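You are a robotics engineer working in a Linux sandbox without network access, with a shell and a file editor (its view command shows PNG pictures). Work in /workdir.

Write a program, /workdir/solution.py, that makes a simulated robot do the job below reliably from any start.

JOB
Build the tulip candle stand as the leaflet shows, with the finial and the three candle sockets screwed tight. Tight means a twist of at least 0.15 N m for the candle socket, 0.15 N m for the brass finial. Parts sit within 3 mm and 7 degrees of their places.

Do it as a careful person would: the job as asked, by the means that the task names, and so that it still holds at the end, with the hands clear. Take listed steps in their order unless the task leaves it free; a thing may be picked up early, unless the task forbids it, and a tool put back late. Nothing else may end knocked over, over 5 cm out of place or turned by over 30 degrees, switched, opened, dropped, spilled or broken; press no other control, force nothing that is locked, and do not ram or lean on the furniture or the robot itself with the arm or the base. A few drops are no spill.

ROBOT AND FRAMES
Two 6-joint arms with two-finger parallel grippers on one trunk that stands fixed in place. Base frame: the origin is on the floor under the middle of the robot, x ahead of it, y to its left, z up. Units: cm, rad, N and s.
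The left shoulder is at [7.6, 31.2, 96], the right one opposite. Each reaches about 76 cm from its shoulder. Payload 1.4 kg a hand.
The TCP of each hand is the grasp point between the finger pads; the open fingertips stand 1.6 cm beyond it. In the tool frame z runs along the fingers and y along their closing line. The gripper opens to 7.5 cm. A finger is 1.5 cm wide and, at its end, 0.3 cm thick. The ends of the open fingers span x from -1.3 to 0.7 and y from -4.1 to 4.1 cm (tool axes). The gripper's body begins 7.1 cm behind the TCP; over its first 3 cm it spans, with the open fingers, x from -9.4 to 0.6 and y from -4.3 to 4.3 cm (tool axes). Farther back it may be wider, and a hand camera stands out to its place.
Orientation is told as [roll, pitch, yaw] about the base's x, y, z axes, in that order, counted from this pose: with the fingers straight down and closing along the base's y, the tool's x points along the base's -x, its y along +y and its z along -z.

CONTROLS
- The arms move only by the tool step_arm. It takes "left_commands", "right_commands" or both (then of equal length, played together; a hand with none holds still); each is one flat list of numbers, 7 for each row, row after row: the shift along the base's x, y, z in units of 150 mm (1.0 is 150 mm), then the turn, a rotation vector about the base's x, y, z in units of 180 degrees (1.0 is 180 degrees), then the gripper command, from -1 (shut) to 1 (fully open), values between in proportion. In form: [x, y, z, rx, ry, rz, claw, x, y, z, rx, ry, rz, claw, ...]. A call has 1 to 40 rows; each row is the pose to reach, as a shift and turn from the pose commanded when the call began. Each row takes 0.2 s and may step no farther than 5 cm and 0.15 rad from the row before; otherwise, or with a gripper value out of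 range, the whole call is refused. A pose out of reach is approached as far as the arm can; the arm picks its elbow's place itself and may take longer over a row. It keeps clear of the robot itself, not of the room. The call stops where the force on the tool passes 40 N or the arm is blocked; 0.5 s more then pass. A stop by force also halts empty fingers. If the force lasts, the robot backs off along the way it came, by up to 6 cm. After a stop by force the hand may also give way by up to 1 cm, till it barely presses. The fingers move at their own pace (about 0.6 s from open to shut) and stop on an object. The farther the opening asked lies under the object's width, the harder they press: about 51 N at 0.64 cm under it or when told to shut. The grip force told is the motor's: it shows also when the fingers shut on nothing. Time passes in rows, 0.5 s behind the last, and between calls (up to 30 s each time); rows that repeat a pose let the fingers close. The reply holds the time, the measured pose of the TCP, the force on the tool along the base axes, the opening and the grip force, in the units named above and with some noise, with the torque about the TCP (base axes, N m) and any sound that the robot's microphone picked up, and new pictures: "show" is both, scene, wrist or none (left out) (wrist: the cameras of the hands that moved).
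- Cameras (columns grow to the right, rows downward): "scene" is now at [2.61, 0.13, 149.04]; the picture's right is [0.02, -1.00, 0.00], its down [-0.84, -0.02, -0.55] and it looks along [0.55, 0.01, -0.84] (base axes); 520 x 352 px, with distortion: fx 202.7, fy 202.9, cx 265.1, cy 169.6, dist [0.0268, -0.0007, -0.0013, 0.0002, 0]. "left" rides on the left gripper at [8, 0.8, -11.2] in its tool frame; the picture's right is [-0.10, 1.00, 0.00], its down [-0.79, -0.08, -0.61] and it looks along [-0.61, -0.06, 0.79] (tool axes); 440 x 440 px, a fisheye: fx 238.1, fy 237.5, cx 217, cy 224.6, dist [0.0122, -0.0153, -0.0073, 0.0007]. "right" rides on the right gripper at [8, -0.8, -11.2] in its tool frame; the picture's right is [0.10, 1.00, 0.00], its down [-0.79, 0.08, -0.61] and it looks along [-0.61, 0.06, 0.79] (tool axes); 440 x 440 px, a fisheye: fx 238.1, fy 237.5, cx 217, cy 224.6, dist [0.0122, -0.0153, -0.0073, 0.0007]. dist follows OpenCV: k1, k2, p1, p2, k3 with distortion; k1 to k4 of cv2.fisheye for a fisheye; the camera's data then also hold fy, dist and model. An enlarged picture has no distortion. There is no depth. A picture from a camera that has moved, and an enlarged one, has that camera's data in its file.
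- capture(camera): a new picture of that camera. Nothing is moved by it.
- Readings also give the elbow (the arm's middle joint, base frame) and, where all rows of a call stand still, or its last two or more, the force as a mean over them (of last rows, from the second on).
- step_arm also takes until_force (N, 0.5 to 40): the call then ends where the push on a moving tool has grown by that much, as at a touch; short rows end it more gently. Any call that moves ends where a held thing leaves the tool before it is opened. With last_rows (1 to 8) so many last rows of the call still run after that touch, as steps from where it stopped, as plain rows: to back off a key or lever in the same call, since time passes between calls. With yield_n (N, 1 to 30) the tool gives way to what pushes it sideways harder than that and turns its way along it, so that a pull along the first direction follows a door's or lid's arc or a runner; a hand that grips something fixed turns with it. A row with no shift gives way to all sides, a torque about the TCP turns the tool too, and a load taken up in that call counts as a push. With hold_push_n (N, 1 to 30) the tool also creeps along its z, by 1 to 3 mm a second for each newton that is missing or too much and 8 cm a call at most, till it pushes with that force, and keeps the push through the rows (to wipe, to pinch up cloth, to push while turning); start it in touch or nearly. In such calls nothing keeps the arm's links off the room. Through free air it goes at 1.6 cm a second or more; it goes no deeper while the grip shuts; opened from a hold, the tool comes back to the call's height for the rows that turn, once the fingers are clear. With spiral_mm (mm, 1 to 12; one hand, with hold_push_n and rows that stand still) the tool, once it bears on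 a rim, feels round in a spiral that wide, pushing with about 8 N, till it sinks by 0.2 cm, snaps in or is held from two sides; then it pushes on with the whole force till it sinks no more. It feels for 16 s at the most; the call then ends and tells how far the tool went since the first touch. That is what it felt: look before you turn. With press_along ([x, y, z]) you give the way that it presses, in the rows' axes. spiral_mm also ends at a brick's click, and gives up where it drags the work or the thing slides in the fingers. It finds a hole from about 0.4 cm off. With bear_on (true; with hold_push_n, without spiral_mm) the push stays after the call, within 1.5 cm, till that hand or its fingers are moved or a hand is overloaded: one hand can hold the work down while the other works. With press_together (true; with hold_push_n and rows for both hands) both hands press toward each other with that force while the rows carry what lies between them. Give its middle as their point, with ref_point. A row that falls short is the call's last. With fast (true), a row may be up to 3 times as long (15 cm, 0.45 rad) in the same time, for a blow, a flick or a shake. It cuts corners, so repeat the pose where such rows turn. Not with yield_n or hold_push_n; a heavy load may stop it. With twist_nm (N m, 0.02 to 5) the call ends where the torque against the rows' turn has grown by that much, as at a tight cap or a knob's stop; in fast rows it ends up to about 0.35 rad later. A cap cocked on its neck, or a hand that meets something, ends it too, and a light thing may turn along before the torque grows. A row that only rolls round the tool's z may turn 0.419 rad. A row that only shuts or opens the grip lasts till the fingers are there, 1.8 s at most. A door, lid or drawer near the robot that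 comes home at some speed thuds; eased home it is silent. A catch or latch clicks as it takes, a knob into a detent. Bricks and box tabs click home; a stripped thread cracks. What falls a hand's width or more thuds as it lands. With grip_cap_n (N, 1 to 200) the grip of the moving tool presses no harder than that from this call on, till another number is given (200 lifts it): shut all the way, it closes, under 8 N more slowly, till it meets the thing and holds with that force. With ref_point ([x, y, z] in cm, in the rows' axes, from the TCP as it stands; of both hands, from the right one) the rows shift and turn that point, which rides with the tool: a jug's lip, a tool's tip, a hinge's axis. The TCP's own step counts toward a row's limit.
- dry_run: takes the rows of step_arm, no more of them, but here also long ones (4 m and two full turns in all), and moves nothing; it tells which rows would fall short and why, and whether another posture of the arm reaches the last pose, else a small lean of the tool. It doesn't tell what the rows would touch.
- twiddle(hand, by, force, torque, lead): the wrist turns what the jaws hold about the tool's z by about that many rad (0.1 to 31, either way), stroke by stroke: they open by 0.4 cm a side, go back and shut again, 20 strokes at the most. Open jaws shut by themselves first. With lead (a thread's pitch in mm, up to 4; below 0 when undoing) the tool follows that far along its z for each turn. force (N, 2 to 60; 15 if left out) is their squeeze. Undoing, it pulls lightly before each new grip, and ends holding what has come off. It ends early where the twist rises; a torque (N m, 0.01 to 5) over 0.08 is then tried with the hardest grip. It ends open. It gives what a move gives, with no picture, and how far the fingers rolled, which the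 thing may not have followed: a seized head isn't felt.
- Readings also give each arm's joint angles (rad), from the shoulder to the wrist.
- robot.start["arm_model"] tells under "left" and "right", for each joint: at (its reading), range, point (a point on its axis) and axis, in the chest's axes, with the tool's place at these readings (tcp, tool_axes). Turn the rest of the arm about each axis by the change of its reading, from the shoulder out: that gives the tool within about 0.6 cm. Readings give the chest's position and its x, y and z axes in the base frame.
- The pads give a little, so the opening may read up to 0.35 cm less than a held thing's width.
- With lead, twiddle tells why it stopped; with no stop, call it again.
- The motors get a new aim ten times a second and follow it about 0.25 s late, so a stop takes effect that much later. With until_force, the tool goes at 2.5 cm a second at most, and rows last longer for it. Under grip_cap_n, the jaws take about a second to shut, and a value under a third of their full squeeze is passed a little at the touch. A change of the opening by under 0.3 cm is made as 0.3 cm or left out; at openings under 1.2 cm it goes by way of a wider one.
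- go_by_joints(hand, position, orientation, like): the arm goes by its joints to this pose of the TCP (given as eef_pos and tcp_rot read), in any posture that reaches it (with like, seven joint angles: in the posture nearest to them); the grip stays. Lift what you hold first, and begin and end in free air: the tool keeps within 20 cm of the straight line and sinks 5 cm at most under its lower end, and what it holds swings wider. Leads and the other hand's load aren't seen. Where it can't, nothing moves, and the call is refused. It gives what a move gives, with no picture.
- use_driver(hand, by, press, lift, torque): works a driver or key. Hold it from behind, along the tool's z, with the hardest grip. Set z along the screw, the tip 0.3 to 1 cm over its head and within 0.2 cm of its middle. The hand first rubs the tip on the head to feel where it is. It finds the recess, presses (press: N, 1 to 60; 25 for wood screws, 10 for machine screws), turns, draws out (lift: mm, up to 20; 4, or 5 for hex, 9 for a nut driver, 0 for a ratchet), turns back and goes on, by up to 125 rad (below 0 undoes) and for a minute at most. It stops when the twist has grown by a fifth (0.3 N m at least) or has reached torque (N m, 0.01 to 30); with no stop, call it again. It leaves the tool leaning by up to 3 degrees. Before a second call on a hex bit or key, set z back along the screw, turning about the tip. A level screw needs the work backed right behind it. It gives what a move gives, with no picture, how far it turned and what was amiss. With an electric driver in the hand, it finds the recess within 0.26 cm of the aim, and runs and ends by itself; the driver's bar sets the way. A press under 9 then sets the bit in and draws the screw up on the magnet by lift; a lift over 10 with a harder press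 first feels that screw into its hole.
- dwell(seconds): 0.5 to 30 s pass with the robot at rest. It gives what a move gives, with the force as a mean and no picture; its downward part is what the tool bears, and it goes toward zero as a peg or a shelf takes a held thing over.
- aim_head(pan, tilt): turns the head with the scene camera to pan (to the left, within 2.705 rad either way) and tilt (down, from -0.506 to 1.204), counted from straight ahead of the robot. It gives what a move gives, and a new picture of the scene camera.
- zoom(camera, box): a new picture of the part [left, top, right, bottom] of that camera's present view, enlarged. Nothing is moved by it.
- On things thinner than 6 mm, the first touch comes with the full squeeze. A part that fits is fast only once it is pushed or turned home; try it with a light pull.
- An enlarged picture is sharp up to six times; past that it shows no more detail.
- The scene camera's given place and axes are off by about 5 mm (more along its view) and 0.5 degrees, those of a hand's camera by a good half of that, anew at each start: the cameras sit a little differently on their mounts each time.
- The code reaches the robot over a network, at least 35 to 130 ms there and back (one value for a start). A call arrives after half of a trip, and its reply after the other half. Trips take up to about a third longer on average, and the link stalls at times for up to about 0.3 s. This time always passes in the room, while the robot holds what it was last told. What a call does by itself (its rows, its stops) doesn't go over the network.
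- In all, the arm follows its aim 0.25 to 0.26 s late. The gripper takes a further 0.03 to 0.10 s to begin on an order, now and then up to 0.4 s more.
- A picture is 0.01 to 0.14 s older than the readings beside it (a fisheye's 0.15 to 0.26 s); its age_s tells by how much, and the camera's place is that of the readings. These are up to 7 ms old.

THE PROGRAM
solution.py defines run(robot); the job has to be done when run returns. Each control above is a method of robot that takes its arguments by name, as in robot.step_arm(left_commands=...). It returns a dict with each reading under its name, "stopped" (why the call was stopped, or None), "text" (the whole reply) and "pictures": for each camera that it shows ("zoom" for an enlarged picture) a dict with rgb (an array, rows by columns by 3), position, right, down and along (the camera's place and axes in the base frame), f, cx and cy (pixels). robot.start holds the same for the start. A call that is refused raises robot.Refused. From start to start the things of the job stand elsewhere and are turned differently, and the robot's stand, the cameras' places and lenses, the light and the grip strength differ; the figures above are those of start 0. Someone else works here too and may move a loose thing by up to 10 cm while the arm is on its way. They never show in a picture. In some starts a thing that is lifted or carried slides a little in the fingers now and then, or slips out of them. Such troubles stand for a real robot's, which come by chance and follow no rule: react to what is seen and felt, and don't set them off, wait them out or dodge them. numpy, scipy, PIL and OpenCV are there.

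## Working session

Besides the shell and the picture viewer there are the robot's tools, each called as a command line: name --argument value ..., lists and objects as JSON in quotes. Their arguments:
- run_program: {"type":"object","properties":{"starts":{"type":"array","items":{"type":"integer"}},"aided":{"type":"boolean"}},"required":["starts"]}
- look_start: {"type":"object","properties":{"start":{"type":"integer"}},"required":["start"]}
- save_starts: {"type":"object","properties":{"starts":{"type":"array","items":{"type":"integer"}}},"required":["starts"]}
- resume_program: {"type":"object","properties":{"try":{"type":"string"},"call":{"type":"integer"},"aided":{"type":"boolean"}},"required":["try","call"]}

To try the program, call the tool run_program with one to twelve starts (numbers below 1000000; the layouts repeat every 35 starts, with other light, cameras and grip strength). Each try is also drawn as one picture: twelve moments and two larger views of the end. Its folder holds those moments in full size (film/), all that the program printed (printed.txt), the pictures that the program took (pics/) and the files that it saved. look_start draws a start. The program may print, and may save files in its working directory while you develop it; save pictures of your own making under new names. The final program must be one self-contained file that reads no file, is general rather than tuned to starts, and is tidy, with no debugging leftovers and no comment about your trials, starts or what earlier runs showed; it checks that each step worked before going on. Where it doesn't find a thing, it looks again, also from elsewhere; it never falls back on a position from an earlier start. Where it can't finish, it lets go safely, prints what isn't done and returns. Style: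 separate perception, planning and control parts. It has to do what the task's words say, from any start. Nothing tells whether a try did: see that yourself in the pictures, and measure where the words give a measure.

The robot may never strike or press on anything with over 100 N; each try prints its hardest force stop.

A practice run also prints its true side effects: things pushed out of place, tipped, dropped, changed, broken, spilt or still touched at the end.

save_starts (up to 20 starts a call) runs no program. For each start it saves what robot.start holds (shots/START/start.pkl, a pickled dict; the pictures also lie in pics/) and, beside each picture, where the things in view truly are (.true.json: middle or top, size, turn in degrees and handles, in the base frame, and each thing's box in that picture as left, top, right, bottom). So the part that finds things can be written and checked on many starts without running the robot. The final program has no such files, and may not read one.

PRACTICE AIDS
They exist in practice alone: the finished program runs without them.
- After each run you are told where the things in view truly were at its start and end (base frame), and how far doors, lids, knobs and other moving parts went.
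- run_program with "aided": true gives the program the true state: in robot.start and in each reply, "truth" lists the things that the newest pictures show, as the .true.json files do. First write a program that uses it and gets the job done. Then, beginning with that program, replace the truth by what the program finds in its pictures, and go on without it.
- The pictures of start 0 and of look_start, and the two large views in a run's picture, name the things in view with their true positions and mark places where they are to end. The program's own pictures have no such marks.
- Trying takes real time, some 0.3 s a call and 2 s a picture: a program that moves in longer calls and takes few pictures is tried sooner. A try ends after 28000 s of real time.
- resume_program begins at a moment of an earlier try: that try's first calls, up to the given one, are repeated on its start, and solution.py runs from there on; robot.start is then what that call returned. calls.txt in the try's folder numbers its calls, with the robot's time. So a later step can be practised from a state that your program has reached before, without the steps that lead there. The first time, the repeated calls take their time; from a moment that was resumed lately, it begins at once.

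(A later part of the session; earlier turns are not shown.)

```bash
cd /workdir; cat src/37_find.py src/40_eyes.py; cat dev.py
```

```text
# =====================================================================================
# Perception: the table, and the search for parts on it
# =====================================================================================

class Layout:
    """A map of the trays, and of the stretch of table that they span."""

    CELL, CORNER, SIZE = 0.5, np.array([10.0, -80.0]), (160, 320)

    def __init__(self, outlines):
        corners = np.round([cv2.boxPoints(box) for box in outlines]).astype(np.int32)
        self.trays = sorted((self.CORNER + self.CELL * np.array(box[0][::-1]) for box in outlines), key=lambda at: -at[1])
        self.on_tray, self.within = self.depth(corners), self.depth([cv2.convexHull(np.vstack(corners))])

    @classmethod
    def outlines(cls, picture, level):
        """The rectangles, in cells, of the two largest patches in a picture that look like trays."""
        cells = np.stack(np.meshgrid(*map(np.arange, cls.SIZE), indexing='ij'), axis=2).reshape(-1, 2)
        pixels = picture.project(np.c_[cls.CORNER + cls.CELL * cells, np.full(len(cells), level + 1.0)])
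        grey = (Picture.sample(picture.tints['tray'], pixels.reshape(*cls.SIZE, 2)) > 0.6).astype(np.uint8)
        grey = cv2.morphologyEx(grey, cv2.MORPH_OPEN, np.ones((2, 2), np.uint8))
        patches = cv2.findContours(grey, cv2.RETR_EXTERNAL, cv2.CHAIN_APPROX_SIMPLE)[0]
        boxes = [cv2.minAreaRect(patch) for patch in sorted(patches, key=cv2.contourArea, reverse=True)]
        return [box for box in boxes if 18 < min(box[1]) * cls.CELL and max(box[1]) * cls.CELL < 42
                and 28 < cls.CORNER[0] + box[0][1] * cls.CELL < 66][:2]

    @classmethod
    def depth(cls, polygons):
        """How far each cell lies within some polygons; outside of them it is below zero."""
        mask = cv2.fillPoly(np.zeros(cls.SIZE, np.uint8), list(polygons), 1)
        return cls.CELL * (cv2.distanceTransform(mask, cv2.DIST_L2, 5) - cv2.distanceTransform(1 - mask, cv2.DIST_L2, 5))

    def lookup(self, values, points):
        cells = np.round((np.asarray(points)[..., :2] - self.CORNER) / self.CELL)
        cells = np.clip(cells, 0, np.array(self.SIZE) - 1).astype(int)
        return values[cells[..., 0], cells[..., 1]]

    def ground(self, points):
        """How high above the table a thing stands at these points."""
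        return TRAY_FLOOR * ramp(self.lookup(self.on_tray, points), -1.0, 1.0)

    def room(self, points):
        """How far these points are from the trays and from where the table may end."""
        return np.minimum(-self.lookup(self.on_tray, points), self.lookup(self.within, points) + 3.0)


class Match:
    """A place where a picture seems to show a part of some kind."""

    def __init__(self, camera, kind, at, score):
        self.camera, self.kind, self.at, self.score = camera, kind, at, score

    def gap(self, part):
        """How far, seen from above, it lies from a part."""
        mine, other = (apply(thing.at, np.c_[thing.kind.bulk[:, :2], thing.kind.bulk[:, 3:].mean(axis=1)])[:, :2]
                       for thing in (self, part))
        apart = np.linalg.norm(mine[:, None] - other, axis=2) - self.kind.bulk[:, 2:3] - part.kind.bulk[:, 2]
        return apart.min()


def uncovered(picture, parts):
    """The pixels that none of these parts takes up."""
    mask = np.ones(picture.size[::-1], np.uint8)
    rim = np.array([heading(k * math.pi / 6) for k in range(12)])
    for part in parts:
        for x, y, radius, low, high in part.kind.bulk:
            corners = np.vstack([(x, y, z) + (radius + 0.25) * rim for z in (low, high + 0.25)])
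            pixels = picture.project(apply(part.at, corners))
            if picture.inside(pixels, -100).all():
                cv2.fillConvexPoly(mask, cv2.convexHull(np.round(pixels).astype(np.int32)), 0)
    return mask


def search(picture, kind, rests, layout, level, known):
    """The places on the table where a kind, lying in one of some ways, best fits the edges and tints of a picture."""
    tint = cv2.blur(picture.tints[kind.tint], (5, 5)) * uncovered(picture, known)
    rows, columns = np.nonzero(tint[::2, ::2] > 0.3)
    seeds, eye = 2.0 * np.c_[columns, rows], picture.camera.at[:3, 3]
    found = []
    for rest in rests:
        mark = apply(rest, kind.mark)
        spots = picture.on_level(seeds, level + TRAY_FLOOR + mark[2])
        spots = picture.on_level(seeds, level + layout.ground(spots - mark)[:, None] + mark[2])
        usable = np.flatnonzero((layout.lookup(layout.within, spots - mark) > -14) & picture.inside(seeds))
        cells = np.floor(spots[usable, :2] / (0.11 * (eye[2] - level))).astype(int) @ (1000, 1)
        for cell in np.unique(cells):
            members = usable[cells == cell]
            centre = spots[members].mean(axis=0)
            sighting = Sighting(picture, Anchor(None, shifted(rest, centre - mark), kind.stored), [], 50)
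            if len(members) < 4 or sighting.framed < 0.9 * sighting.wanted or sighting.outline.sum() < 8:
                continue
            shifts = seeds[members] - picture.project(centre)
            scores = sighting.edge_scores(sighting.pixels + shifts[:, None], 2) + 0.5 * sighting.contrast(kind.tint, shifts)
            found += [Match(picture.camera, kind, shifted(rest, spots[members[i]] - mark), scores[i])
                      for i in np.argsort(-scores)[:12:3]]
    return found

# =====================================================================================
# Perception: looking at the parts
# =====================================================================================

CLEAR = 0.33


class Part(Frame):
    """A part of the stand. Its parent is the table, the hand that holds it or the part that it sits on."""

    def __init__(self, kind, table):
        super().__init__(table, np.eye(4), np.zeros(6), kind.stored)
        self.kind, self.seat = kind, None

    @property
    def middle(self):
        return apply(self.at, self.kind.middle)

    def slips(self, amounts):
        """Twists of the held part, from rows of how far it slides along the pads, swings between them and spins."""
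        axes = self.local[:3, :3]
        grip = axes @ self.kind.grip_point
        turns = np.outer(amounts[:, 2], Y) + np.outer(amounts[:, 3] * (not self.kind.round), axes[:, 2])
        return np.c_[amounts[:, :2] @ (X, Z) + grip - Rotation.from_rotvec(turns).apply(grip), turns]

    def big_slips(self, count=4000):
        """Many twists by which the held part may have slipped, from small to large."""
        random = np.random.default_rng(0)
        return self.slips(random.laplace(size=(count, 4)) * (0.25, 0.25, 5 * DEG, 6 * DEG))

    def allow_slip(self, shift, angle):
        """Lets the held part have slipped a little."""
        twists = self.slips(np.diag([shift, shift, angle, angle]))
        self.loosen(np.r_[0, 0.01, 0, np.array([0.3, 0.1, 0.3]) * DEG])
        self.estimate.cov[self.block, self.block] += twists.T @ twists

    def centre_in_hand(self):
        """Takes into account that the pads hold the gripped axis midway between them and along their faces."""
        for _ in range(2):
            local = self.local
            reach, axis = local[:3, :3] @ self.kind.grip_point, local[:3, 2]
            rows = np.zeros((2, len(self.estimate.mean)))
            rows[0, self.block] = lever(reach)[1] / 0.025
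            rows[1, self.block] = np.r_[0, 0, 0, np.cross(axis, Y)] / (0.7 * DEG)
            self.estimate.correct(np.array([(local[1, 3] + reach[1]) / 0.025, axis[1] / (0.7 * DEG)]), rows)


class Seat:
    """Where a kind of part belongs on another part, and how far above that it begins to enter."""

    def __init__(self, kind, parent, local, entry):
        self.kind, self.parent, self.local, self.entry = kind, parent, local, entry
        self.part, self.done = None, False

    @property
    def at(self):
        return self.parent.at @ self.local

    def miss(self, part):
        """The twist by which a part is off this seat, in the seat's axes; a round part has no turn to be off by."""
        relative = inv(self.at) @ part.at
        turn = turn_between(Z, relative[:3, 2]) if part.kind.round else relative[:3, :3]
        return np.r_[relative[:3, 3], rotvec(turn)]

    def holds(self, part, rise=0.0):
        """Whether a part is seen to sit here, at most a rise too high."""
        miss = self.miss(part)
        return np.hypot(*miss[:2]) < 0.32 and miss[2] < rise + 0.28 and np.linalg.norm(miss[3:]) < 6 * DEG

    def fill(self, part):
        if part is not None:
            part.seat = self
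        elif self.part is not None:
            self.part.seat, self.done = None, False
        self.part = part


class Eyes:
    """The cameras, and what has been seen with them."""

    def __init__(self, link, estimate, arms):
        self.link, self.estimate, self.arms = link, estimate, arms
        self.table = Frame(Anchor(estimate), upright((0, 0, 74.0)), spread(0, 0.02, 0.4, 0))
        self.lens = link.robot.start['pictures']['scene']
        self.camera = Frame(Anchor(estimate, camera_pose(self.lens)), np.eye(4), spread(0.6, 0.7, 0.9))
        self.parts, self.holders = [], []
        self.lost = [Part(kind, self.table) for kind in SEARCH_ORDER for _ in range(kind.count)]
        self.foot, self.layout = self.lost[0], None

    @property
    def level(self):
        return self.table.at[2, 3]

    @property
    def stand(self):
        """The foot and what is mounted on it."""
        return [part for part in self.parts if part is self.foot or part.seat]

    @property
    def loose(self):
        return [part for part in self.parts if part.parent is self.table and part is not self.foot]

    def near(self, point, radius):
        """The parts at rest that reach into a ball."""
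        return [part for part in self.parts
                if part.parent not in self.arms and np.linalg.norm(part.middle - point) < radius + part.kind.size]

    def picture(self, arm, data):
        if arm:
            arm.update(camera_pose(data) @ inv(arm.camera.nominal), arm.joints)
        else:
            self.camera.parent.at = camera_pose(data)
        return Picture(data, (arm or self).camera)

    def whole(self, arm):
        """A picture by an arm's camera or, with None, by the head's."""
        name = arm.side if arm else 'scene'
        return self.picture(arm, self.link.call('capture', camera=name)['pictures'][name])

    def zoom(self, arm, centre, radius):
        """An enlarged picture round a point."""
        owner = arm or self
        whole = Lens(owner.lens, owner.camera)
        pixel = whole.project(centre)[0]
        half = max(radius * whole.focal[0] / np.linalg.norm(centre - owner.camera.at[:3, 3]), whole.size[1] / 12)
        half = np.minimum(half * whole.size / whole.size[1], whole.size / 2)
        pixel = np.clip(pixel, half, whole.size - half)
        box = [int(round(v)) for v in (*(pixel - half), *(pixel + half))]
        return self.picture(arm, self.link.call('zoom', camera=arm.side if arm else 'scene', box=box)['pictures']['zoom'])

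    def fit(self, pictures, bodies):
        """Fits bodies to pictures: first all that is at rest as a whole, then the hands, their loads and the rest one by one."""
        riding = [body for body in bodies if body in self.arms or body.parent in self.arms]
        resting = [body for body in bodies if body not in riding]
        groups = [resting] + [[body] for body in riding + resting * (len(resting) > 1)]
        return Fit(self.estimate, pictures, bodies, [*self.arms, *self.parts]).run(groups)

    def look(self, arms, centre, radius):
        """Takes a picture round a point with the arm at work, and one with an arm that watches, and fits what is there.

        Where the watcher's picture does not fit, its pose is sought more widely; if that fails too it is left out.
        """
        bodies = [arms[0], *filter(None, [arms[0].held]), *self.near(centre, radius)]
        pictures = [self.zoom(arm, centre, radius) for arm in arms]
        for doubt in (0, 0.5) * (len(arms) - 1):
            arms[1].loosen(doubt)
            fit = self.fit(pictures, bodies)
            if fit.support(bodies[1:], pictures[1:]) > CLEAR:
                return fit
            fit.undo()
        return self.fit(pictures[:1], bodies)

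    def map_table(self, pan, tilt):
        """Turns the head and maps the trays; tells whether both are in view."""
        picture = self.picture(None, self.link.call('aim_head', pan=pan, tilt=tilt)['pictures']['scene'])
        outlines = Layout.outlines(picture, self.level)
        self.layout = Layout(outlines) if len(outlines) == 2 else None
        return self.layout is not None

    def lose(self, part):
        """Gives up what is known of a part's place."""
        if part.seat:
            part.seat.fill(None)
        self.parts.remove(part)
        self.lost.append(part)

    def lay(self, part, at, source, way):
        """Takes a part to stand on the table or a tray, where a way from a pose that rides on a source comes down."""
        edge = abs(self.layout.lookup(self.layout.on_tray, at[:3, 3])) < 2.5
        keep = np.diag([1.0, 1, 0, 0, 0, 1])
        keep[:2, 2] = -way[:2] / way[2]
        part.put(source, inv(source.at) @ at, np.zeros(6))
        part.attach(self.table, spread(0.5, 0.2, 0.3 if edge else 0.03, 0.1 if part.kind.round else 6), keep)
        part.nominal[2, 3] = self.layout.ground(at[:3, 3])

    def find(self, pictures, kind):
        """Gives the lost parts of a kind the best free places that the pictures show for it."""
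        lost = [part for part in self.lost if part.kind is kind]
        matches = [match for picture in pictures if lost
                   for match in search(picture, kind, kind.rests, self.layout, self.level, self.parts)]
        for match in sorted(matches, key=lambda match: -match.score):
            if lost and match.score > kind.likeness and all(match.gap(other) > -0.3 for other in self.loose):
                part, at = lost.pop(), match.at
                if part is self.foot:
                    at = at @ upright((0, 0, 0), THIRD * round(wrap(azimuth_of(part.at[:3, 0]) - azimuth_of(at[:3, 0])) / THIRD))
                self.lay(part, at, match.camera, at[:3, 3] - match.camera.at[:3, 3])
                self.lost.remove(part)
                self.parts.append(part)

    def search_all(self, pictures):
        """Searches pictures for all lost parts, and keeps those whose edges they bear out."""
        known = list(self.parts)
        for kind in SEARCH_ORDER:
            self.find(pictures, kind)
        found = [part for part in self.parts if part not in known]
        fit = self.fit(pictures, found)
        for part in found:
            if fit.support([part]) < CLEAR:
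                self.lose(part)

    def survey(self):
        """Finds the stand and all loose parts anew with the head's camera."""
        places = [np.mean(self.layout.trays, axis=0), *self.layout.trays]
        pictures = [self.zoom(None, np.r_[place, self.level + 3], 20) for place in places]
        for part in self.loose:
            self.lose(part)
        if self.foot in self.parts:
            self.foot.loosen(spread(4, 0, 0, 3))
            fit = self.fit(pictures[:1], self.stand)
            if fit.support([self.foot]) < CLEAR:
                fit.undo()
                self.lose(self.foot)
        self.search_all(pictures)

# ---------------------------------------------------------------- development hooks
import pickle, time, os, traceback, sys
from PIL import Image
np.set_printoptions(precision=2, suppress=True, linewidth=200)
MM = np.array([10, 10, 10, 1 / DEG, 1 / DEG, 1 / DEG])
REC = []; SHOT = [0]; TAG = ['']
def packed(r):
    if not r.get('pictures'): return r
    return dict(r, pictures={k: dict(p, rgb=cv2.imencode('.png', np.ascontiguousarray(p['rgb']))[1].tobytes()) for k, p in r['pictures'].items()})
def watch(s, r):
    for line in r.get('text', '').splitlines():
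        if any(w in line.lower() for w in ('sound', 'heard', 'crack', 'thud', 'click')): print('   [call %d: %s]' % (s.n, line[:150]))
class Recorder:
    def __init__(s, robot):
        s.r = robot; s.start = robot.start; s.Refused = robot.Refused; s.n = 0; s.clock = robot.start['clock']; s.last = robot.start; s.truth = {}
        s.f = open('rec.pkl', 'wb'); pickle.dump(('start', {}, robot.start), s.f)
    def __getattr__(s, name):
        def call(**kw):
            r = getattr(s.r, name)(**kw); s.n += 1; s.last = r; s.clock = r.get('clock', s.clock)
            pickle.dump((name, kw, packed(r)), s.f); s.f.flush(); watch(s, r)
            if r.get('stopped'): print('   [call %d stopped: %s]' % (s.n, r['stopped']))
            return r
        return call
def overlay(fit, pic, scale=1.0):
    im = cv2.resize(pic.rgb, None, fx=scale, fy=scale, interpolation=cv2.INTER_CUBIC)
    for b in fit.bodies:
        s = fit.sighting(pic, b, 300)
        col = (0, 255, 255) if isinstance(b, Arm) else (255, 0, 255) if isinstance(b.parent, Arm) else (0, 255, 0)
        for u in s.pixels:
            cv2.circle(im, tuple(int(round(16 * x)) for x in (u + 0.5) * scale - 0.5), 14, col, -1, cv2.LINE_AA, 4)
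    return im[::-1, ::-1] if pic.camera.at[2, 1] > 0 else im
def name_of(b): return b.side if isinstance(b, Arm) else b.kind.name.split()[-1] if hasattr(b, 'kind') else 'holder'
_run = Eyes.fit
def report(fit, t0=None):
    if not fit.bodies: return fit
    TAG[0] = '>'.join([f.name for f in traceback.extract_stack() if f.name in TRACED][-2:]) + TAG[0][-6:] * TAG[0].endswith(' retry') * (t0 == 1)
    SHOT[0] += 1; text = []; now = fit.estimate.save(); cam = fit.pictures[0].camera
    fit.estimate.restore(fit.prior); before = [inv(cam.at) @ b.at for b in fit.bodies]; fit.estimate.restore(now)
    for b, p in zip(fit.bodies, before):
        sups = [(lambda s: '%.2f/%d' % (s.support(), len(s)))(fit.sighting(pic, b)) for pic in fit.pictures]
        if any(not x.endswith('/0') for x in sups):
            text.append('%s %s d%.1f' % (name_of(b), ','.join(sups), 10 * np.linalg.norm((inv(cam.at) @ b.at)[:3, 3] - p[:3, 3])))
    print('  #%d %s: %s' % (SHOT[0], TAG[0], '; '.join(text[:5])))
    ims = [np.ascontiguousarray(overlay(fit, p)) for p in fit.pictures]
    h = max(i.shape[0] for i in ims)
    im = np.hstack([np.pad(i, ((0, h - i.shape[0]), (0, 0), (0, 0))) for i in ims])
    cv2.putText(im, '%d %s' % (SHOT[0], TAG[0]), (4, 18), 0, 0.6, (255, 255, 0), 2)
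    Image.fromarray(im).save('f%03d.jpg' % SHOT[0], quality=88)
    return fit
Eyes.fit = lambda *a, **k: report(_run(*a, **k))
_retry = Fit.retry
def retry_logged(fit, *a, **k):
    TAG[0] += ' retry'; return report(_retry(fit, *a, **k), 1)
Fit.retry = retry_logged
def things(reply):
    t = reply.get('truth', [])
    return t
class _P(pickle.Pickler):
    def persistent_id(s, o):
        if isinstance(o, Recorder): return 'robot'
        if isinstance(o, (type, Kind, Shape)):
            for k, v in globals().items():
                if v is o and (k.isupper() or isinstance(o, type)): return 'g:' + k if not (isinstance(o, type) and o.__module__ != __name__) else None
            if isinstance(o, Shape):
                for k, v in globals().items():
                    if isinstance(v, Kind) and v.shape is o: return 's:' + k
                    if isinstance(v, Kind) and v.stored is o: return 't:' + k
        return None
def checkpoint(job, name):
    with open('ck_%s.pkl' % name, 'wb') as f: _P(f).dump((job, SHOT[0], job.robot.n, job.robot.clock))
    print('== checkpoint %s at call %d' % (name, job.robot.n))
def restore(robot, path):
    class U(pickle.Unpickler):
        def persistent_load(s, p):
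            return robot if p == 'robot' else globals()[p[2:]] if p[0] == 'g' else globals()[p[2:]].shape if p[0] == 's' else globals()[p[2:]].stored
    job, SHOT[0], robot.n, _ = U(open(path, 'rb')).load()
    return job

TRACED = 'survey need calibrate approach pick line_up poise lower check_seated screw tow final_check'.split()
JOB = [None]
def traced(cls, name, after):
    inner = getattr(cls, name)
    def outer(self, *a, **k):
        out = inner(self, *a, **k); text = after(self, out, *a, **k)
        if text: print('   ', name, text)
        return out
    setattr(cls, name, outer)
def F(v): return np.array2string(np.asarray(v, float), precision=1, suppress_small=True, separator=' ')
traced(Hands, 'inspect', lambda s, out, part, seat, r: 'miss %s sd %s' % (F(seat.miss(part) * MM), F(part.doubt(seat.parent)[:3] * 10)))
traced(Hands, 'align', lambda s, out, arm, seat, *a: F(seat.miss(arm.held) * MM))
traced(Hands, 'clasp', lambda s, out, arm, kind, sq: 'w %.2f sq %d' % (arm.width, sq) if not (kind.screws and sq == kind.squeeze and arm.held is None and kind in [p.kind for p in s.eyes.stand]) else '')
traced(Hands, 'turn', lambda s, out, arm, seat, angle: '%s %d deg T %s f %s w %.2f az %d' % (out, angle / DEG, arm.torque, F(arm.force), arm.width, attitude(arm.at)[0] / DEG))
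traced(Hands, 'start_thread', lambda s, out, arm, seat: '%s miss %s f %s' % (out, F(seat.miss(arm.held) * MM), F(arm.force)))
traced(Planner, 'choose_fetch', lambda s, out, *a: '%s at %s tilt %d az %d' % (out[0].side, F(out[1].at[:3, 3]), out[2] / DEG + .5, out[3] / DEG))
traced(Planner, 'choose_tow', lambda s, out, *a: out and '%s %s' % (out[0].side, [(F(p[:2, 3]), round(azimuth_of(p[:3, 0]) / DEG)) for p in out[2][::6]]))
traced(Planner, 'choose_stroke', lambda s, out, arm, seat: out[1] and '%s tilt %d angle %d' % (arm.side, out[1] / DEG + .5, out[3] / DEG + .5))
traced(Eyes, 'survey', lambda s, out: 'lost %s foot %s' % ([p.kind for p in s.lost], F(s.foot.at[:3, 3])))
_insist = Job.insist; COUNT = [0]
def insist(job, step, *a):
    name = step.__name__ if step.__name__ != 'mount' else '%s%d' % (a[0].kind.name.split()[-1], sum(s.done for s in job.seats[a[0].kind]) + 1)
    if step.__name__ == 'mount': checkpoint(job, name)
    print('STEP', name, 'clock %.0f' % job.robot.clock, F(a[0].at[:3, 3]) if step.__name__ == 'mount' else ''); sys.stdout.flush()
    if STOP_AT and name == STOP_AT: raise Trouble('dev stop')
    return _insist(job, step, *a)
Job.insist = insist
STOP_AT = None
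def run(robot):
    robot = Recorder(robot)
    if robot.start['clock'] > 0: job = restore(robot, open('/workdir/resume.txt').read().strip())
    else: job = Job(robot); job.robot = robot
    try: job.build()
    except Trouble as trouble: print('Giving up:', trouble)
    job.finish(); print('clock', robot.clock)
```

```bash
cd /workdir; cat src/50_plan.py
```

```text
# =====================================================================================
# Planning: grasps, viewpoints and ways through free air
# =====================================================================================

AZIMUTHS = np.arange(-180, 180, 10) * DEG
TILTS = np.array([30, 35, 25, 40, 20, 45]) * DEG


def grasp(kind, at, azimuth, tilt):
    """The tool's pose that grips a part standing at a pose."""
    axes = turn_between(Z, at[:3, 2]) @ pointing(azimuth, tilt)
    ahead = np.cross(axes[:, 1], at[:3, 2])
    tip = apply(at, (kind.grip_at, 0, kind.tip_height)) - (0.56 * math.cos(tilt) - 0.4 * math.sin(tilt)) * ahead
    return pose(tip - axes @ FINGER_TIP, axes)


def holding_at(part, seat, height, azimuth):
    """The tool's pose that holds its part a height above a seat."""
    there = seat.at @ pose(height * Z)
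    if part.kind.round:
        there = there @ upright((0, 0, 0), azimuth - attitude(there @ inv(part.local))[0])
    return there @ inv(part.local)


def hand_balls(opening):
    """Balls (x, y, z, radius) in the tool's axes that stand for the fingers, the gripper, the camera and the wrist."""
    balls = []
    for side in (1, -1):
        sections = (FINGER_SECTIONS + (0, opening / 2, 0)) * (1, side, 1)
        for near, far in zip(sections[:-1], sections[1:]):
            for share in (0, 0.33, 0.67):
                corners = near + share * (far - near)
                balls += [(*point, 0.05) for point in (*corners, (corners[0] + corners[1]) / 2, (corners[2] + corners[3]) / 2)]
    balls += [(x, y, -9, 2.2) for x in (-7.6, -4.4, -1.2) for y in (-4, 0, 4)]
    balls += [(-4.4, 0, z, 3.4) for z in (-13, -17, -21, -25)]
    balls += [(8.5, 0, -12, 2.3), (5, 0, -12.5, 1.3), (2, 0, -12.5, 1.3)]
    return np.array(balls)


def part_balls(kind):
    """Balls in the part's axes that stand for its underside and flanks."""
    return np.array([(x + radius * math.cos(a), y + radius * math.sin(a), z, 0.05) for x, y, radius, low, high in kind.bulk
                     for a in np.arange(8) * math.pi / 4 for z in (low, high)])


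def placed(balls, at):
    return np.c_[apply(at, balls[:, :3]), balls[:, 3]]


def arm_balls(arm, joints):
    """Balls that stand for a whole arm in a posture."""
    tool, _, points = arm.chain.forward(joints + arm.offsets)
    forearm = [(*(points[2] + share * (points[3] - points[2])), 4.5) for share in np.linspace(0, 1, 5)]
    return np.vstack([placed(hand_balls(arm.opening), tool), forearm])


class Obstacles:
    """Parts as upright cylinders, and other things as balls."""

    def __init__(self, bodies, balls=None, floor=-np.inf):
        rows = [np.c_[apply(at, np.c_[kind.bulk[:, :2], kind.bulk[:, 3:].mean(axis=1)]), kind.bulk[:, 2],
                      (kind.bulk[:, 4] - kind.bulk[:, 3]) / 2] for kind, at in bodies]
        self.cylinders = np.vstack(rows) if rows else np.array([[0, 0, -1e3, 0, 0]])
        self.balls, self.floor = balls, floor

    def clearance(self, balls):
        offset = balls[:, None, :3] - self.cylinders[:, :3]
        out = np.hypot(offset[..., 0], offset[..., 1]) - self.cylinders[:, 3]
        up = np.abs(offset[..., 2]) - self.cylinders[:, 4]
        gaps = np.hypot(np.maximum(out, 0), np.maximum(up, 0)) + np.minimum(np.maximum(out, up), 0)
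        least = np.min(np.minimum(gaps.min(axis=1), balls[:, 2] - self.floor) - balls[:, 3])
        if self.balls is not None:
            apart = np.linalg.norm(balls[:, None, :3] - self.balls[:, :3], axis=2) - balls[:, 3:] - self.balls[:, 3]
            least = min(least, apart.min() - 1.5)
        return float(least)


class Planner:
    """Chooses poses and ways from what the eyes know."""

    def __init__(self, eyes, arms):
        self.eyes, self.arms = eyes, arms

    def other(self, arm):
        return self.arms[1] if arm is self.arms[0] else self.arms[0]

    def obstacles(self, without=(), arm=None, floor=-np.inf):
        """The parts but those named and, for an arm, the other arm."""
        bodies = [(part.kind, part.at) for part in self.eyes.parts if part not in without]
        other = None if arm is None else self.other(arm)
        return Obstacles(bodies, other and arm_balls(other, other.joints), self.eyes.level + floor)

    def around(self, seat, part):
        """What a hand that holds a part on a seat may run into; what lies right under the part is always cleared."""
        under = [other for other in self.eyes.stand if other.seat and np.linalg.norm((other.seat.at - seat.at)[:2, 3]) < 0.5]
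        return self.obstacles([part, *under])

    @staticmethod
    def rest_pose(arm):
        return pose((22, 42 * arm.sign, 99), pointing(0.3 * arm.sign, 25 * DEG))

    def viewpoint(self, arm, point, turn=0.0, tilt=15 * DEG, back=11.0):
        """A pose, above all the parts, from which an arm's camera overlooks a point."""
        azimuth = self.bearing(arm, point) + turn
        for extra in range(0, 25, 2):
            at = pose(np.r_[point[:2], self.summit() + 5.5] - (back + extra) * heading(azimuth), pointing(azimuth, tilt))
            if arm.chain.room(arm.solve(at)) > 0.15:
                return at
        raise Trouble('the %s arm has no viewpoint' % arm.side)

    def summit(self):
        """How high the stand reaches."""
        return max([self.eyes.level + STUD_TOP] + [part.at[2, 3] + part.kind.height for part in self.eyes.stand])

    def hover(self, seat):
        """The height above a seat at which a part is clear of the stand, wherever that may have been pushed."""
        return max(seat.entry + 1.8, self.summit() + 0.8 - seat.at[2, 3])

    @staticmethod
    def way_up(arm, height):
        """A track that lifts the tool by a height; where that is out of reach, it also draws back and tilts."""
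        start = arm.at
        back = -heading(attitude(start)[0])
        for lift in (height, 0.7 * height, 0.4 * height):
            for slant in (0, 0.3, 0.6, 1.0):
                try:
                    return arm.track(line(start, nudged(start, np.r_[lift * (Z + slant * back), -0.25 * slant * start[:3, 1]]), 0.8))
                except Trouble:
                    continue
        return [arm.joints]

    def route(self, arm, goal):
        """A track of joint readings from where the arm is up, across and down to a goal."""
        start, end = arm.at, arm.solve(goal)
        if arm.chain.room(end) < 0.03:
            raise Trouble('the %s arm does not reach' % arm.side)
        balls = hand_balls(max(arm.opening, arm.width))
        if arm.held:
            balls = np.vstack([balls, placed(part_balls(arm.held.kind), arm.held.local)])
        room = self.obstacles([arm.held], arm, floor=1.5)
        floor = min(start[2, 3], goal[2, 3])
        best = None
        for back in (0, 5, 10, 15):
            for height in floor + np.array([0, 2, 4, 6, 8, 10, 12, 15, 18, 21, 24, 27]):
                vias = [self.raised(arm, at, height, back) for at in (start, goal)]
                first, last = arm.solve(vias[0], arm.joints), arm.solve(vias[1], end)
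                if min(arm.chain.room(first), arm.chain.room(last)) < 0.05:
                    break
                across = [arm.tool_at(first + share * (last - first)) for share in np.linspace(0, 1, 14)]
                gap = min(room.clearance(placed(balls, at)) for at in across)
                for at, via in zip((start, goal), vias):
                    there = room.clearance(placed(balls, at))
                    for share in (0.25, 0.5, 0.75):
                        on_way = room.clearance(placed(balls, between(at, via, share)))
                        gap = min(gap, on_way if on_way < min(there, 2.0) - 0.3 else np.inf)
                if best is None or gap > best[0] + 0.2:
                    best = gap, vias, first, last
                if gap >= 2.5:
                    break
            if best and best[0] >= 2.5:
                break
        if best is None or best[0] < 0.6:
            raise Trouble('the %s arm has no free way' % arm.side)
        _, vias, first, last = best
        track = arm.track(line(start, vias[0], 2.5)) if np.abs(difference(vias[0], start)).max() > 0.1 else []
        way = np.linalg.norm(vias[1][:3, 3] - vias[0][:3, 3])
        count = math.ceil(1.5 * max(way / 3.5, np.abs(last - first).max() / 0.12) + 0.5)
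        track += [first + share * (last - first) for share in eased(count)]
        if np.abs(difference(vias[1], goal)).max() > 0.1:
            track += [arm.solve(at, last) for at in line(vias[1], goal, 2.0)]
        return track

    @staticmethod
    def raised(arm, at, height, back):
        """The pose lifted to a height and, where that is far up, drawn back toward the arm's base."""
        lift = max(0.0, height - at[2, 3])
        return shifted(at, lift * Z - back * unit((at[:3, 3] - arm.chain.base) * (1, 1, 0)))

    @staticmethod
    def bearing(arm, point):
        return azimuth_of(point - arm.chain.base)

    def ease(self, arm, poses, opening, room):
        """How comfortable a set of tool poses is: 1 at best, under 0 when out of reach or in the way of something."""
        balls, joints, worst = hand_balls(opening), None, 1.0
        for at in poses:
            joints = arm.solve(at, joints)
            worst = min(worst, (arm.chain.room(joints) - 0.08) / 0.3)
            if worst < 0:
                return worst
            worst = min(worst, (room.clearance(placed(balls, at)) - 0.1) / 1.0)
        return worst

    def watching(self, arm, point, away_from):
        """A pose from which an idle arm's camera sees a point from the side, across the line of the working camera."""
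        room, options = self.obstacles(arm=arm, floor=2.0), []
        sight = point - away_from
        for turn in np.arange(-60, 61, 15) * DEG:
            azimuth = self.bearing(arm, point) + turn
            for distance, rise, tilt in ((24, 4, 45), (24, 8, 40), (28, 4, 45), (28, 10, 40), (32, 12, 40)):
                axes = pointing(azimuth, tilt * DEG)
                eye = point - distance * heading(azimuth) + rise * Z
                at = pose(eye - axes @ arm.camera.nominal[:3, 3], axes)
                joints = arm.solve(at)
                if arm.chain.room(joints) < 0.15:
                    continue
                gap = room.clearance(arm_balls(arm, joints))
                across = abs(math.sin(azimuth - azimuth_of(sight)))
                options.append((min(gap, 3.5) + 3 * across - 0.08 * distance - 0.05 * rise - 0.2 * abs(turn), gap, at))
        options = [option for option in options if option[1] > 2.0]
        return max(options, key=lambda option: option[0])[2] if options else None

    def comfort(self, arm, tools, heights, opening, room, lead=0.0):
        """For each tool pose, how well an arm manages it at some heights above; it likes to point a lead past its bearing."""
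        scores = []
        for tool in tools:
            turn = wrap(attitude(tool)[0] - self.bearing(arm, tool[:3, 3]))
            ease = self.ease(arm, [shifted(tool, h * Z) for h in heights], opening, room) if abs(turn) < 1.75 else -1
            scores.append(ease - 0.2 * (turn - lead) ** 2 if ease > 0 else -np.inf)
        return np.array(scores)

    def choose_hold(self, arm, part, seat):
        """A score, and the tilt and the azimuth with which an arm best picks a part up to take it to a seat."""
        kind, room, best = part.kind, self.obstacles([part], floor=TRAY_FLOOR - 0.7), (-np.inf, None, None)
        turn = azimuth_of(seat.at[:3, 0]) - azimuth_of(part.at[:3, 0])
        for rank, tilt in enumerate(TILTS):
            if best[0] > 1.95 - 0.1 * rank:
                break
            here = self.comfort(arm, [grasp(kind, part.at, a, tilt) for a in AZIMUTHS], (0, kind.lift), kind.opening, room)
            if np.isfinite(here).any():
                there = self.comfort(arm, [grasp(kind, seat.at, a + turn, tilt) for a in AZIMUTHS],
                                     (0, max(self.hover(seat), kind.lift)), kind.opening, self.around(seat, part))
                scores = here + (there.max() if kind.round else there) - 0.1 * rank
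                if scores.max() > best[0]:
                    best = scores.max(), tilt, AZIMUTHS[np.argmax(scores)]
        return best

    def choose_fetch(self, seat, parts):
        """The arm, the part, the tilt and the azimuth with which to fill a seat; near parts are taken first."""
        pairs = sorted(((arm, part) for arm in self.arms for part in parts),
                       key=lambda pair: np.linalg.norm((pair[1].middle - pair[0].chain.base)[:2]))
        best = -np.inf, None
        for arm, part in pairs:
            score, tilt, azimuth = self.choose_hold(arm, part, seat)
            if score > best[0]:
                best = score, (arm, part, tilt, azimuth)
            if best[0] > 0.9:
                break
        if best[1] is None:
            raise Trouble('no arm can take a %s to its place' % seat.kind)
        return best[1]

    def choose_azimuth(self, arm, seat):
        """The azimuth from which an arm best sets the part that it holds on a seat."""
        part = arm.held
        azimuths = AZIMUTHS if part.kind.round else AZIMUTHS[:1]
        scores = self.comfort(arm, [holding_at(part, seat, 0, a) for a in azimuths], (0, self.hover(seat)), part.kind.opening,
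                              self.around(seat, part), 0.7 * part.kind.screws)
        if part.kind.round and not np.isfinite(scores).any():
            raise Trouble('the %s cannot be set down as it is held' % part.kind)
        return azimuths[np.argmax(scores)]

    def choose_seat(self, seats):
        """The seat to fill next: the farthest, so that no hand has to reach over what is mounted."""
        arm = min(self.arms, key=lambda arm: min([np.linalg.norm(part.middle - arm.chain.base) for part in self.eyes.loose
                                                  if part.kind is seats[0].kind], default=0))
        return max(seats, key=lambda seat: np.linalg.norm(apply(seat.at, seat.kind.grip_point) - arm.chain.base))

    def choose_spot(self, arm):
        """A tool pose that sets the held part down on a free place."""
        part, layout = arm.held, self.eyes.layout
        room = self.obstacles([part])
        spots = np.array([(*(tray + (x, y)), 0) for tray in layout.trays for x in range(-12, 13, 2) for y in range(-10, 11, 2)])
        options = []
        for spot in spots[layout.lookup(layout.on_tray, spots) > part.kind.size + 1]:
            there = Seat(part.kind, self.eyes.table, pose(spot + TRAY_FLOOR * Z), 0)
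            tool = holding_at(part, there, 0, self.bearing(arm, spot))
            tool = turned_about(tool, spot, self.bearing(arm, spot) - attitude(tool)[0])
            gap = min([room.clearance(placed(part_balls(part.kind), tool @ part.local))]
                      + [np.linalg.norm(spot[:2] - holder[:2]) - 2 - part.kind.size for holder in self.eyes.holders])
            options.append((min(gap, 3) - 0.02 * np.linalg.norm(spot[:2] - arm.at[:2, 3]), tool))
        for _, tool in sorted(options, key=lambda option: -option[0]):
            if self.ease(arm, [tool, shifted(tool, part.kind.lift * Z)], part.kind.opening, room) > 0.1:
                return tool
        raise Trouble('there is no free place for the %s' % part.kind)

    def site_cost(self, centres, yaws):
        """How awkward the cups are to reach when the foot stands at these places."""
        turns = yaws[:, None] + np.arange(3) * THIRD
        cups = centres[:, None] + (POCKET_RADIUS + CUP_REACH) * np.stack([np.cos(turns), np.sin(turns)], axis=2)
        cost = 0
        for arm, easy in zip(self.arms, (48, 42)):
            reach = np.linalg.norm(cups - arm.chain.base[:2], axis=2)
            cost = cost + np.maximum(reach.max(axis=1) - easy, 0) ** 2 + np.maximum(29 - reach.min(axis=1), 0) ** 2
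        return cost

    def choose_tow(self, foot, room_at):
        """The arm, and the foot's poses on the way, that bring it to a better place; None if it is good enough.

        Lifted a little by the end of a bracket, the foot swivels on its far edge and slides along that bracket.
        """
        centre, yaw = foot.at[:2, 3], azimuth_of(foot.at[:3, 0])
        now = self.site_cost(centre[None], np.array([yaw]))[0]
        margin = min(FOOT_RADIUS + 1.5, room_at(centre[None])[0] - 0.2)
        grid = np.meshgrid(yaw + np.arange(3) * THIRD, np.arange(-70, 71, 7) * DEG, np.arange(0, 24), np.arange(-49, 50, 7) * DEG)
        start, first, distance, second = (axis.ravel() for axis in grid)

        def place(index, shares):
            along = lambda angle: np.stack([np.cos(angle), np.sin(angle)], axis=-1)
            angle = start[index] + shares[0] * first[index]
            heel = centre - FOOT_HEEL * along(start[index]) + shares[1] * distance[index, None] * along(angle)
            angle = angle + shares[2] * second[index]
            return heel + FOOT_HEEL * along(angle), angle

        stages = [np.clip(t - np.arange(3), 0, 1) for t in np.linspace(0, 3, 19)]
        cost = self.site_cost(*place(slice(None), (1, 1, 1))) + 4 * (first ** 2 + second ** 2) + 0.1 * distance
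        for shares in stages:
            cost[room_at(place(slice(None), shares)[0]) < margin] = np.inf
        cost[np.cos(start) > 0.3] = np.inf
        level = foot.at[2, 3]
        room = self.obstacles([foot])
        for index in np.argsort(cost)[:400]:
            if cost[index] > 0.7 * now - 8:
                break
            poses = [upright((*xy, level), angle) for xy, angle in (place(index, shares) for shares in stages)]
            for arm in sorted(self.arms, key=lambda arm: -heading(start[index]) @ unit(arm.chain.base - foot.at[:3, 3])):
                for tilt in (35 * DEG, 45 * DEG, 55 * DEG):
                    tools = [grasp(FOOT, at, azimuth_of(at[:3, 0]) + math.pi, tilt) for at in poses]
                    if self.ease(arm, [shifted(tools[0], 4 * Z), *tools[::3], shifted(tools[-1], 4 * Z)], FOOT.opening, room) > 0.3:
                        return arm, tilt, poses
        return None

    def free_to_turn(self, arm, kind, tools, room):
        return [self.ease(arm, [tool, shifted(tool, 1.2 * Z)], kind.opening, room) > 0.1 for tool in tools]

    def first_stroke(self, arm, seat):
        """How far an arm can turn the part that it holds on a seat clockwise."""
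        angles = np.arange(1, 19) * 10 * DEG
        tools = [turned_about(arm.at, seat.at[:3, 3], -angle) for angle in angles]
        return angles[max(0, [*self.free_to_turn(arm, seat.kind, tools, self.around(seat, arm.held)), False].index(False) - 1)]

    def choose_stroke(self, arm, seat):
        """A score, the tilt, the first azimuth and the angle of the best strokes by which an arm can screw a part in."""
        kind, room, best = seat.kind, self.around(seat, seat.part), (-np.inf, None, None, None)
        turns = self.bearing(arm, seat.at[:3, 3]) + np.arange(90, -91, -10) * DEG
        for tilt in np.arange(5, 41, 5) * DEG:
            if best[0] > math.pi - tilt:
                break
            first = 0
            for last, free in enumerate(self.free_to_turn(arm, kind, [grasp(kind, seat.at, a, tilt) for a in turns], room)):
                first = first if free else last + 1
                if last > first + 2 and turns[first] - turns[last] - tilt > best[0]:
                    best = turns[first] - turns[last] - tilt, tilt, turns[first], turns[first] - turns[last]
        return best
```

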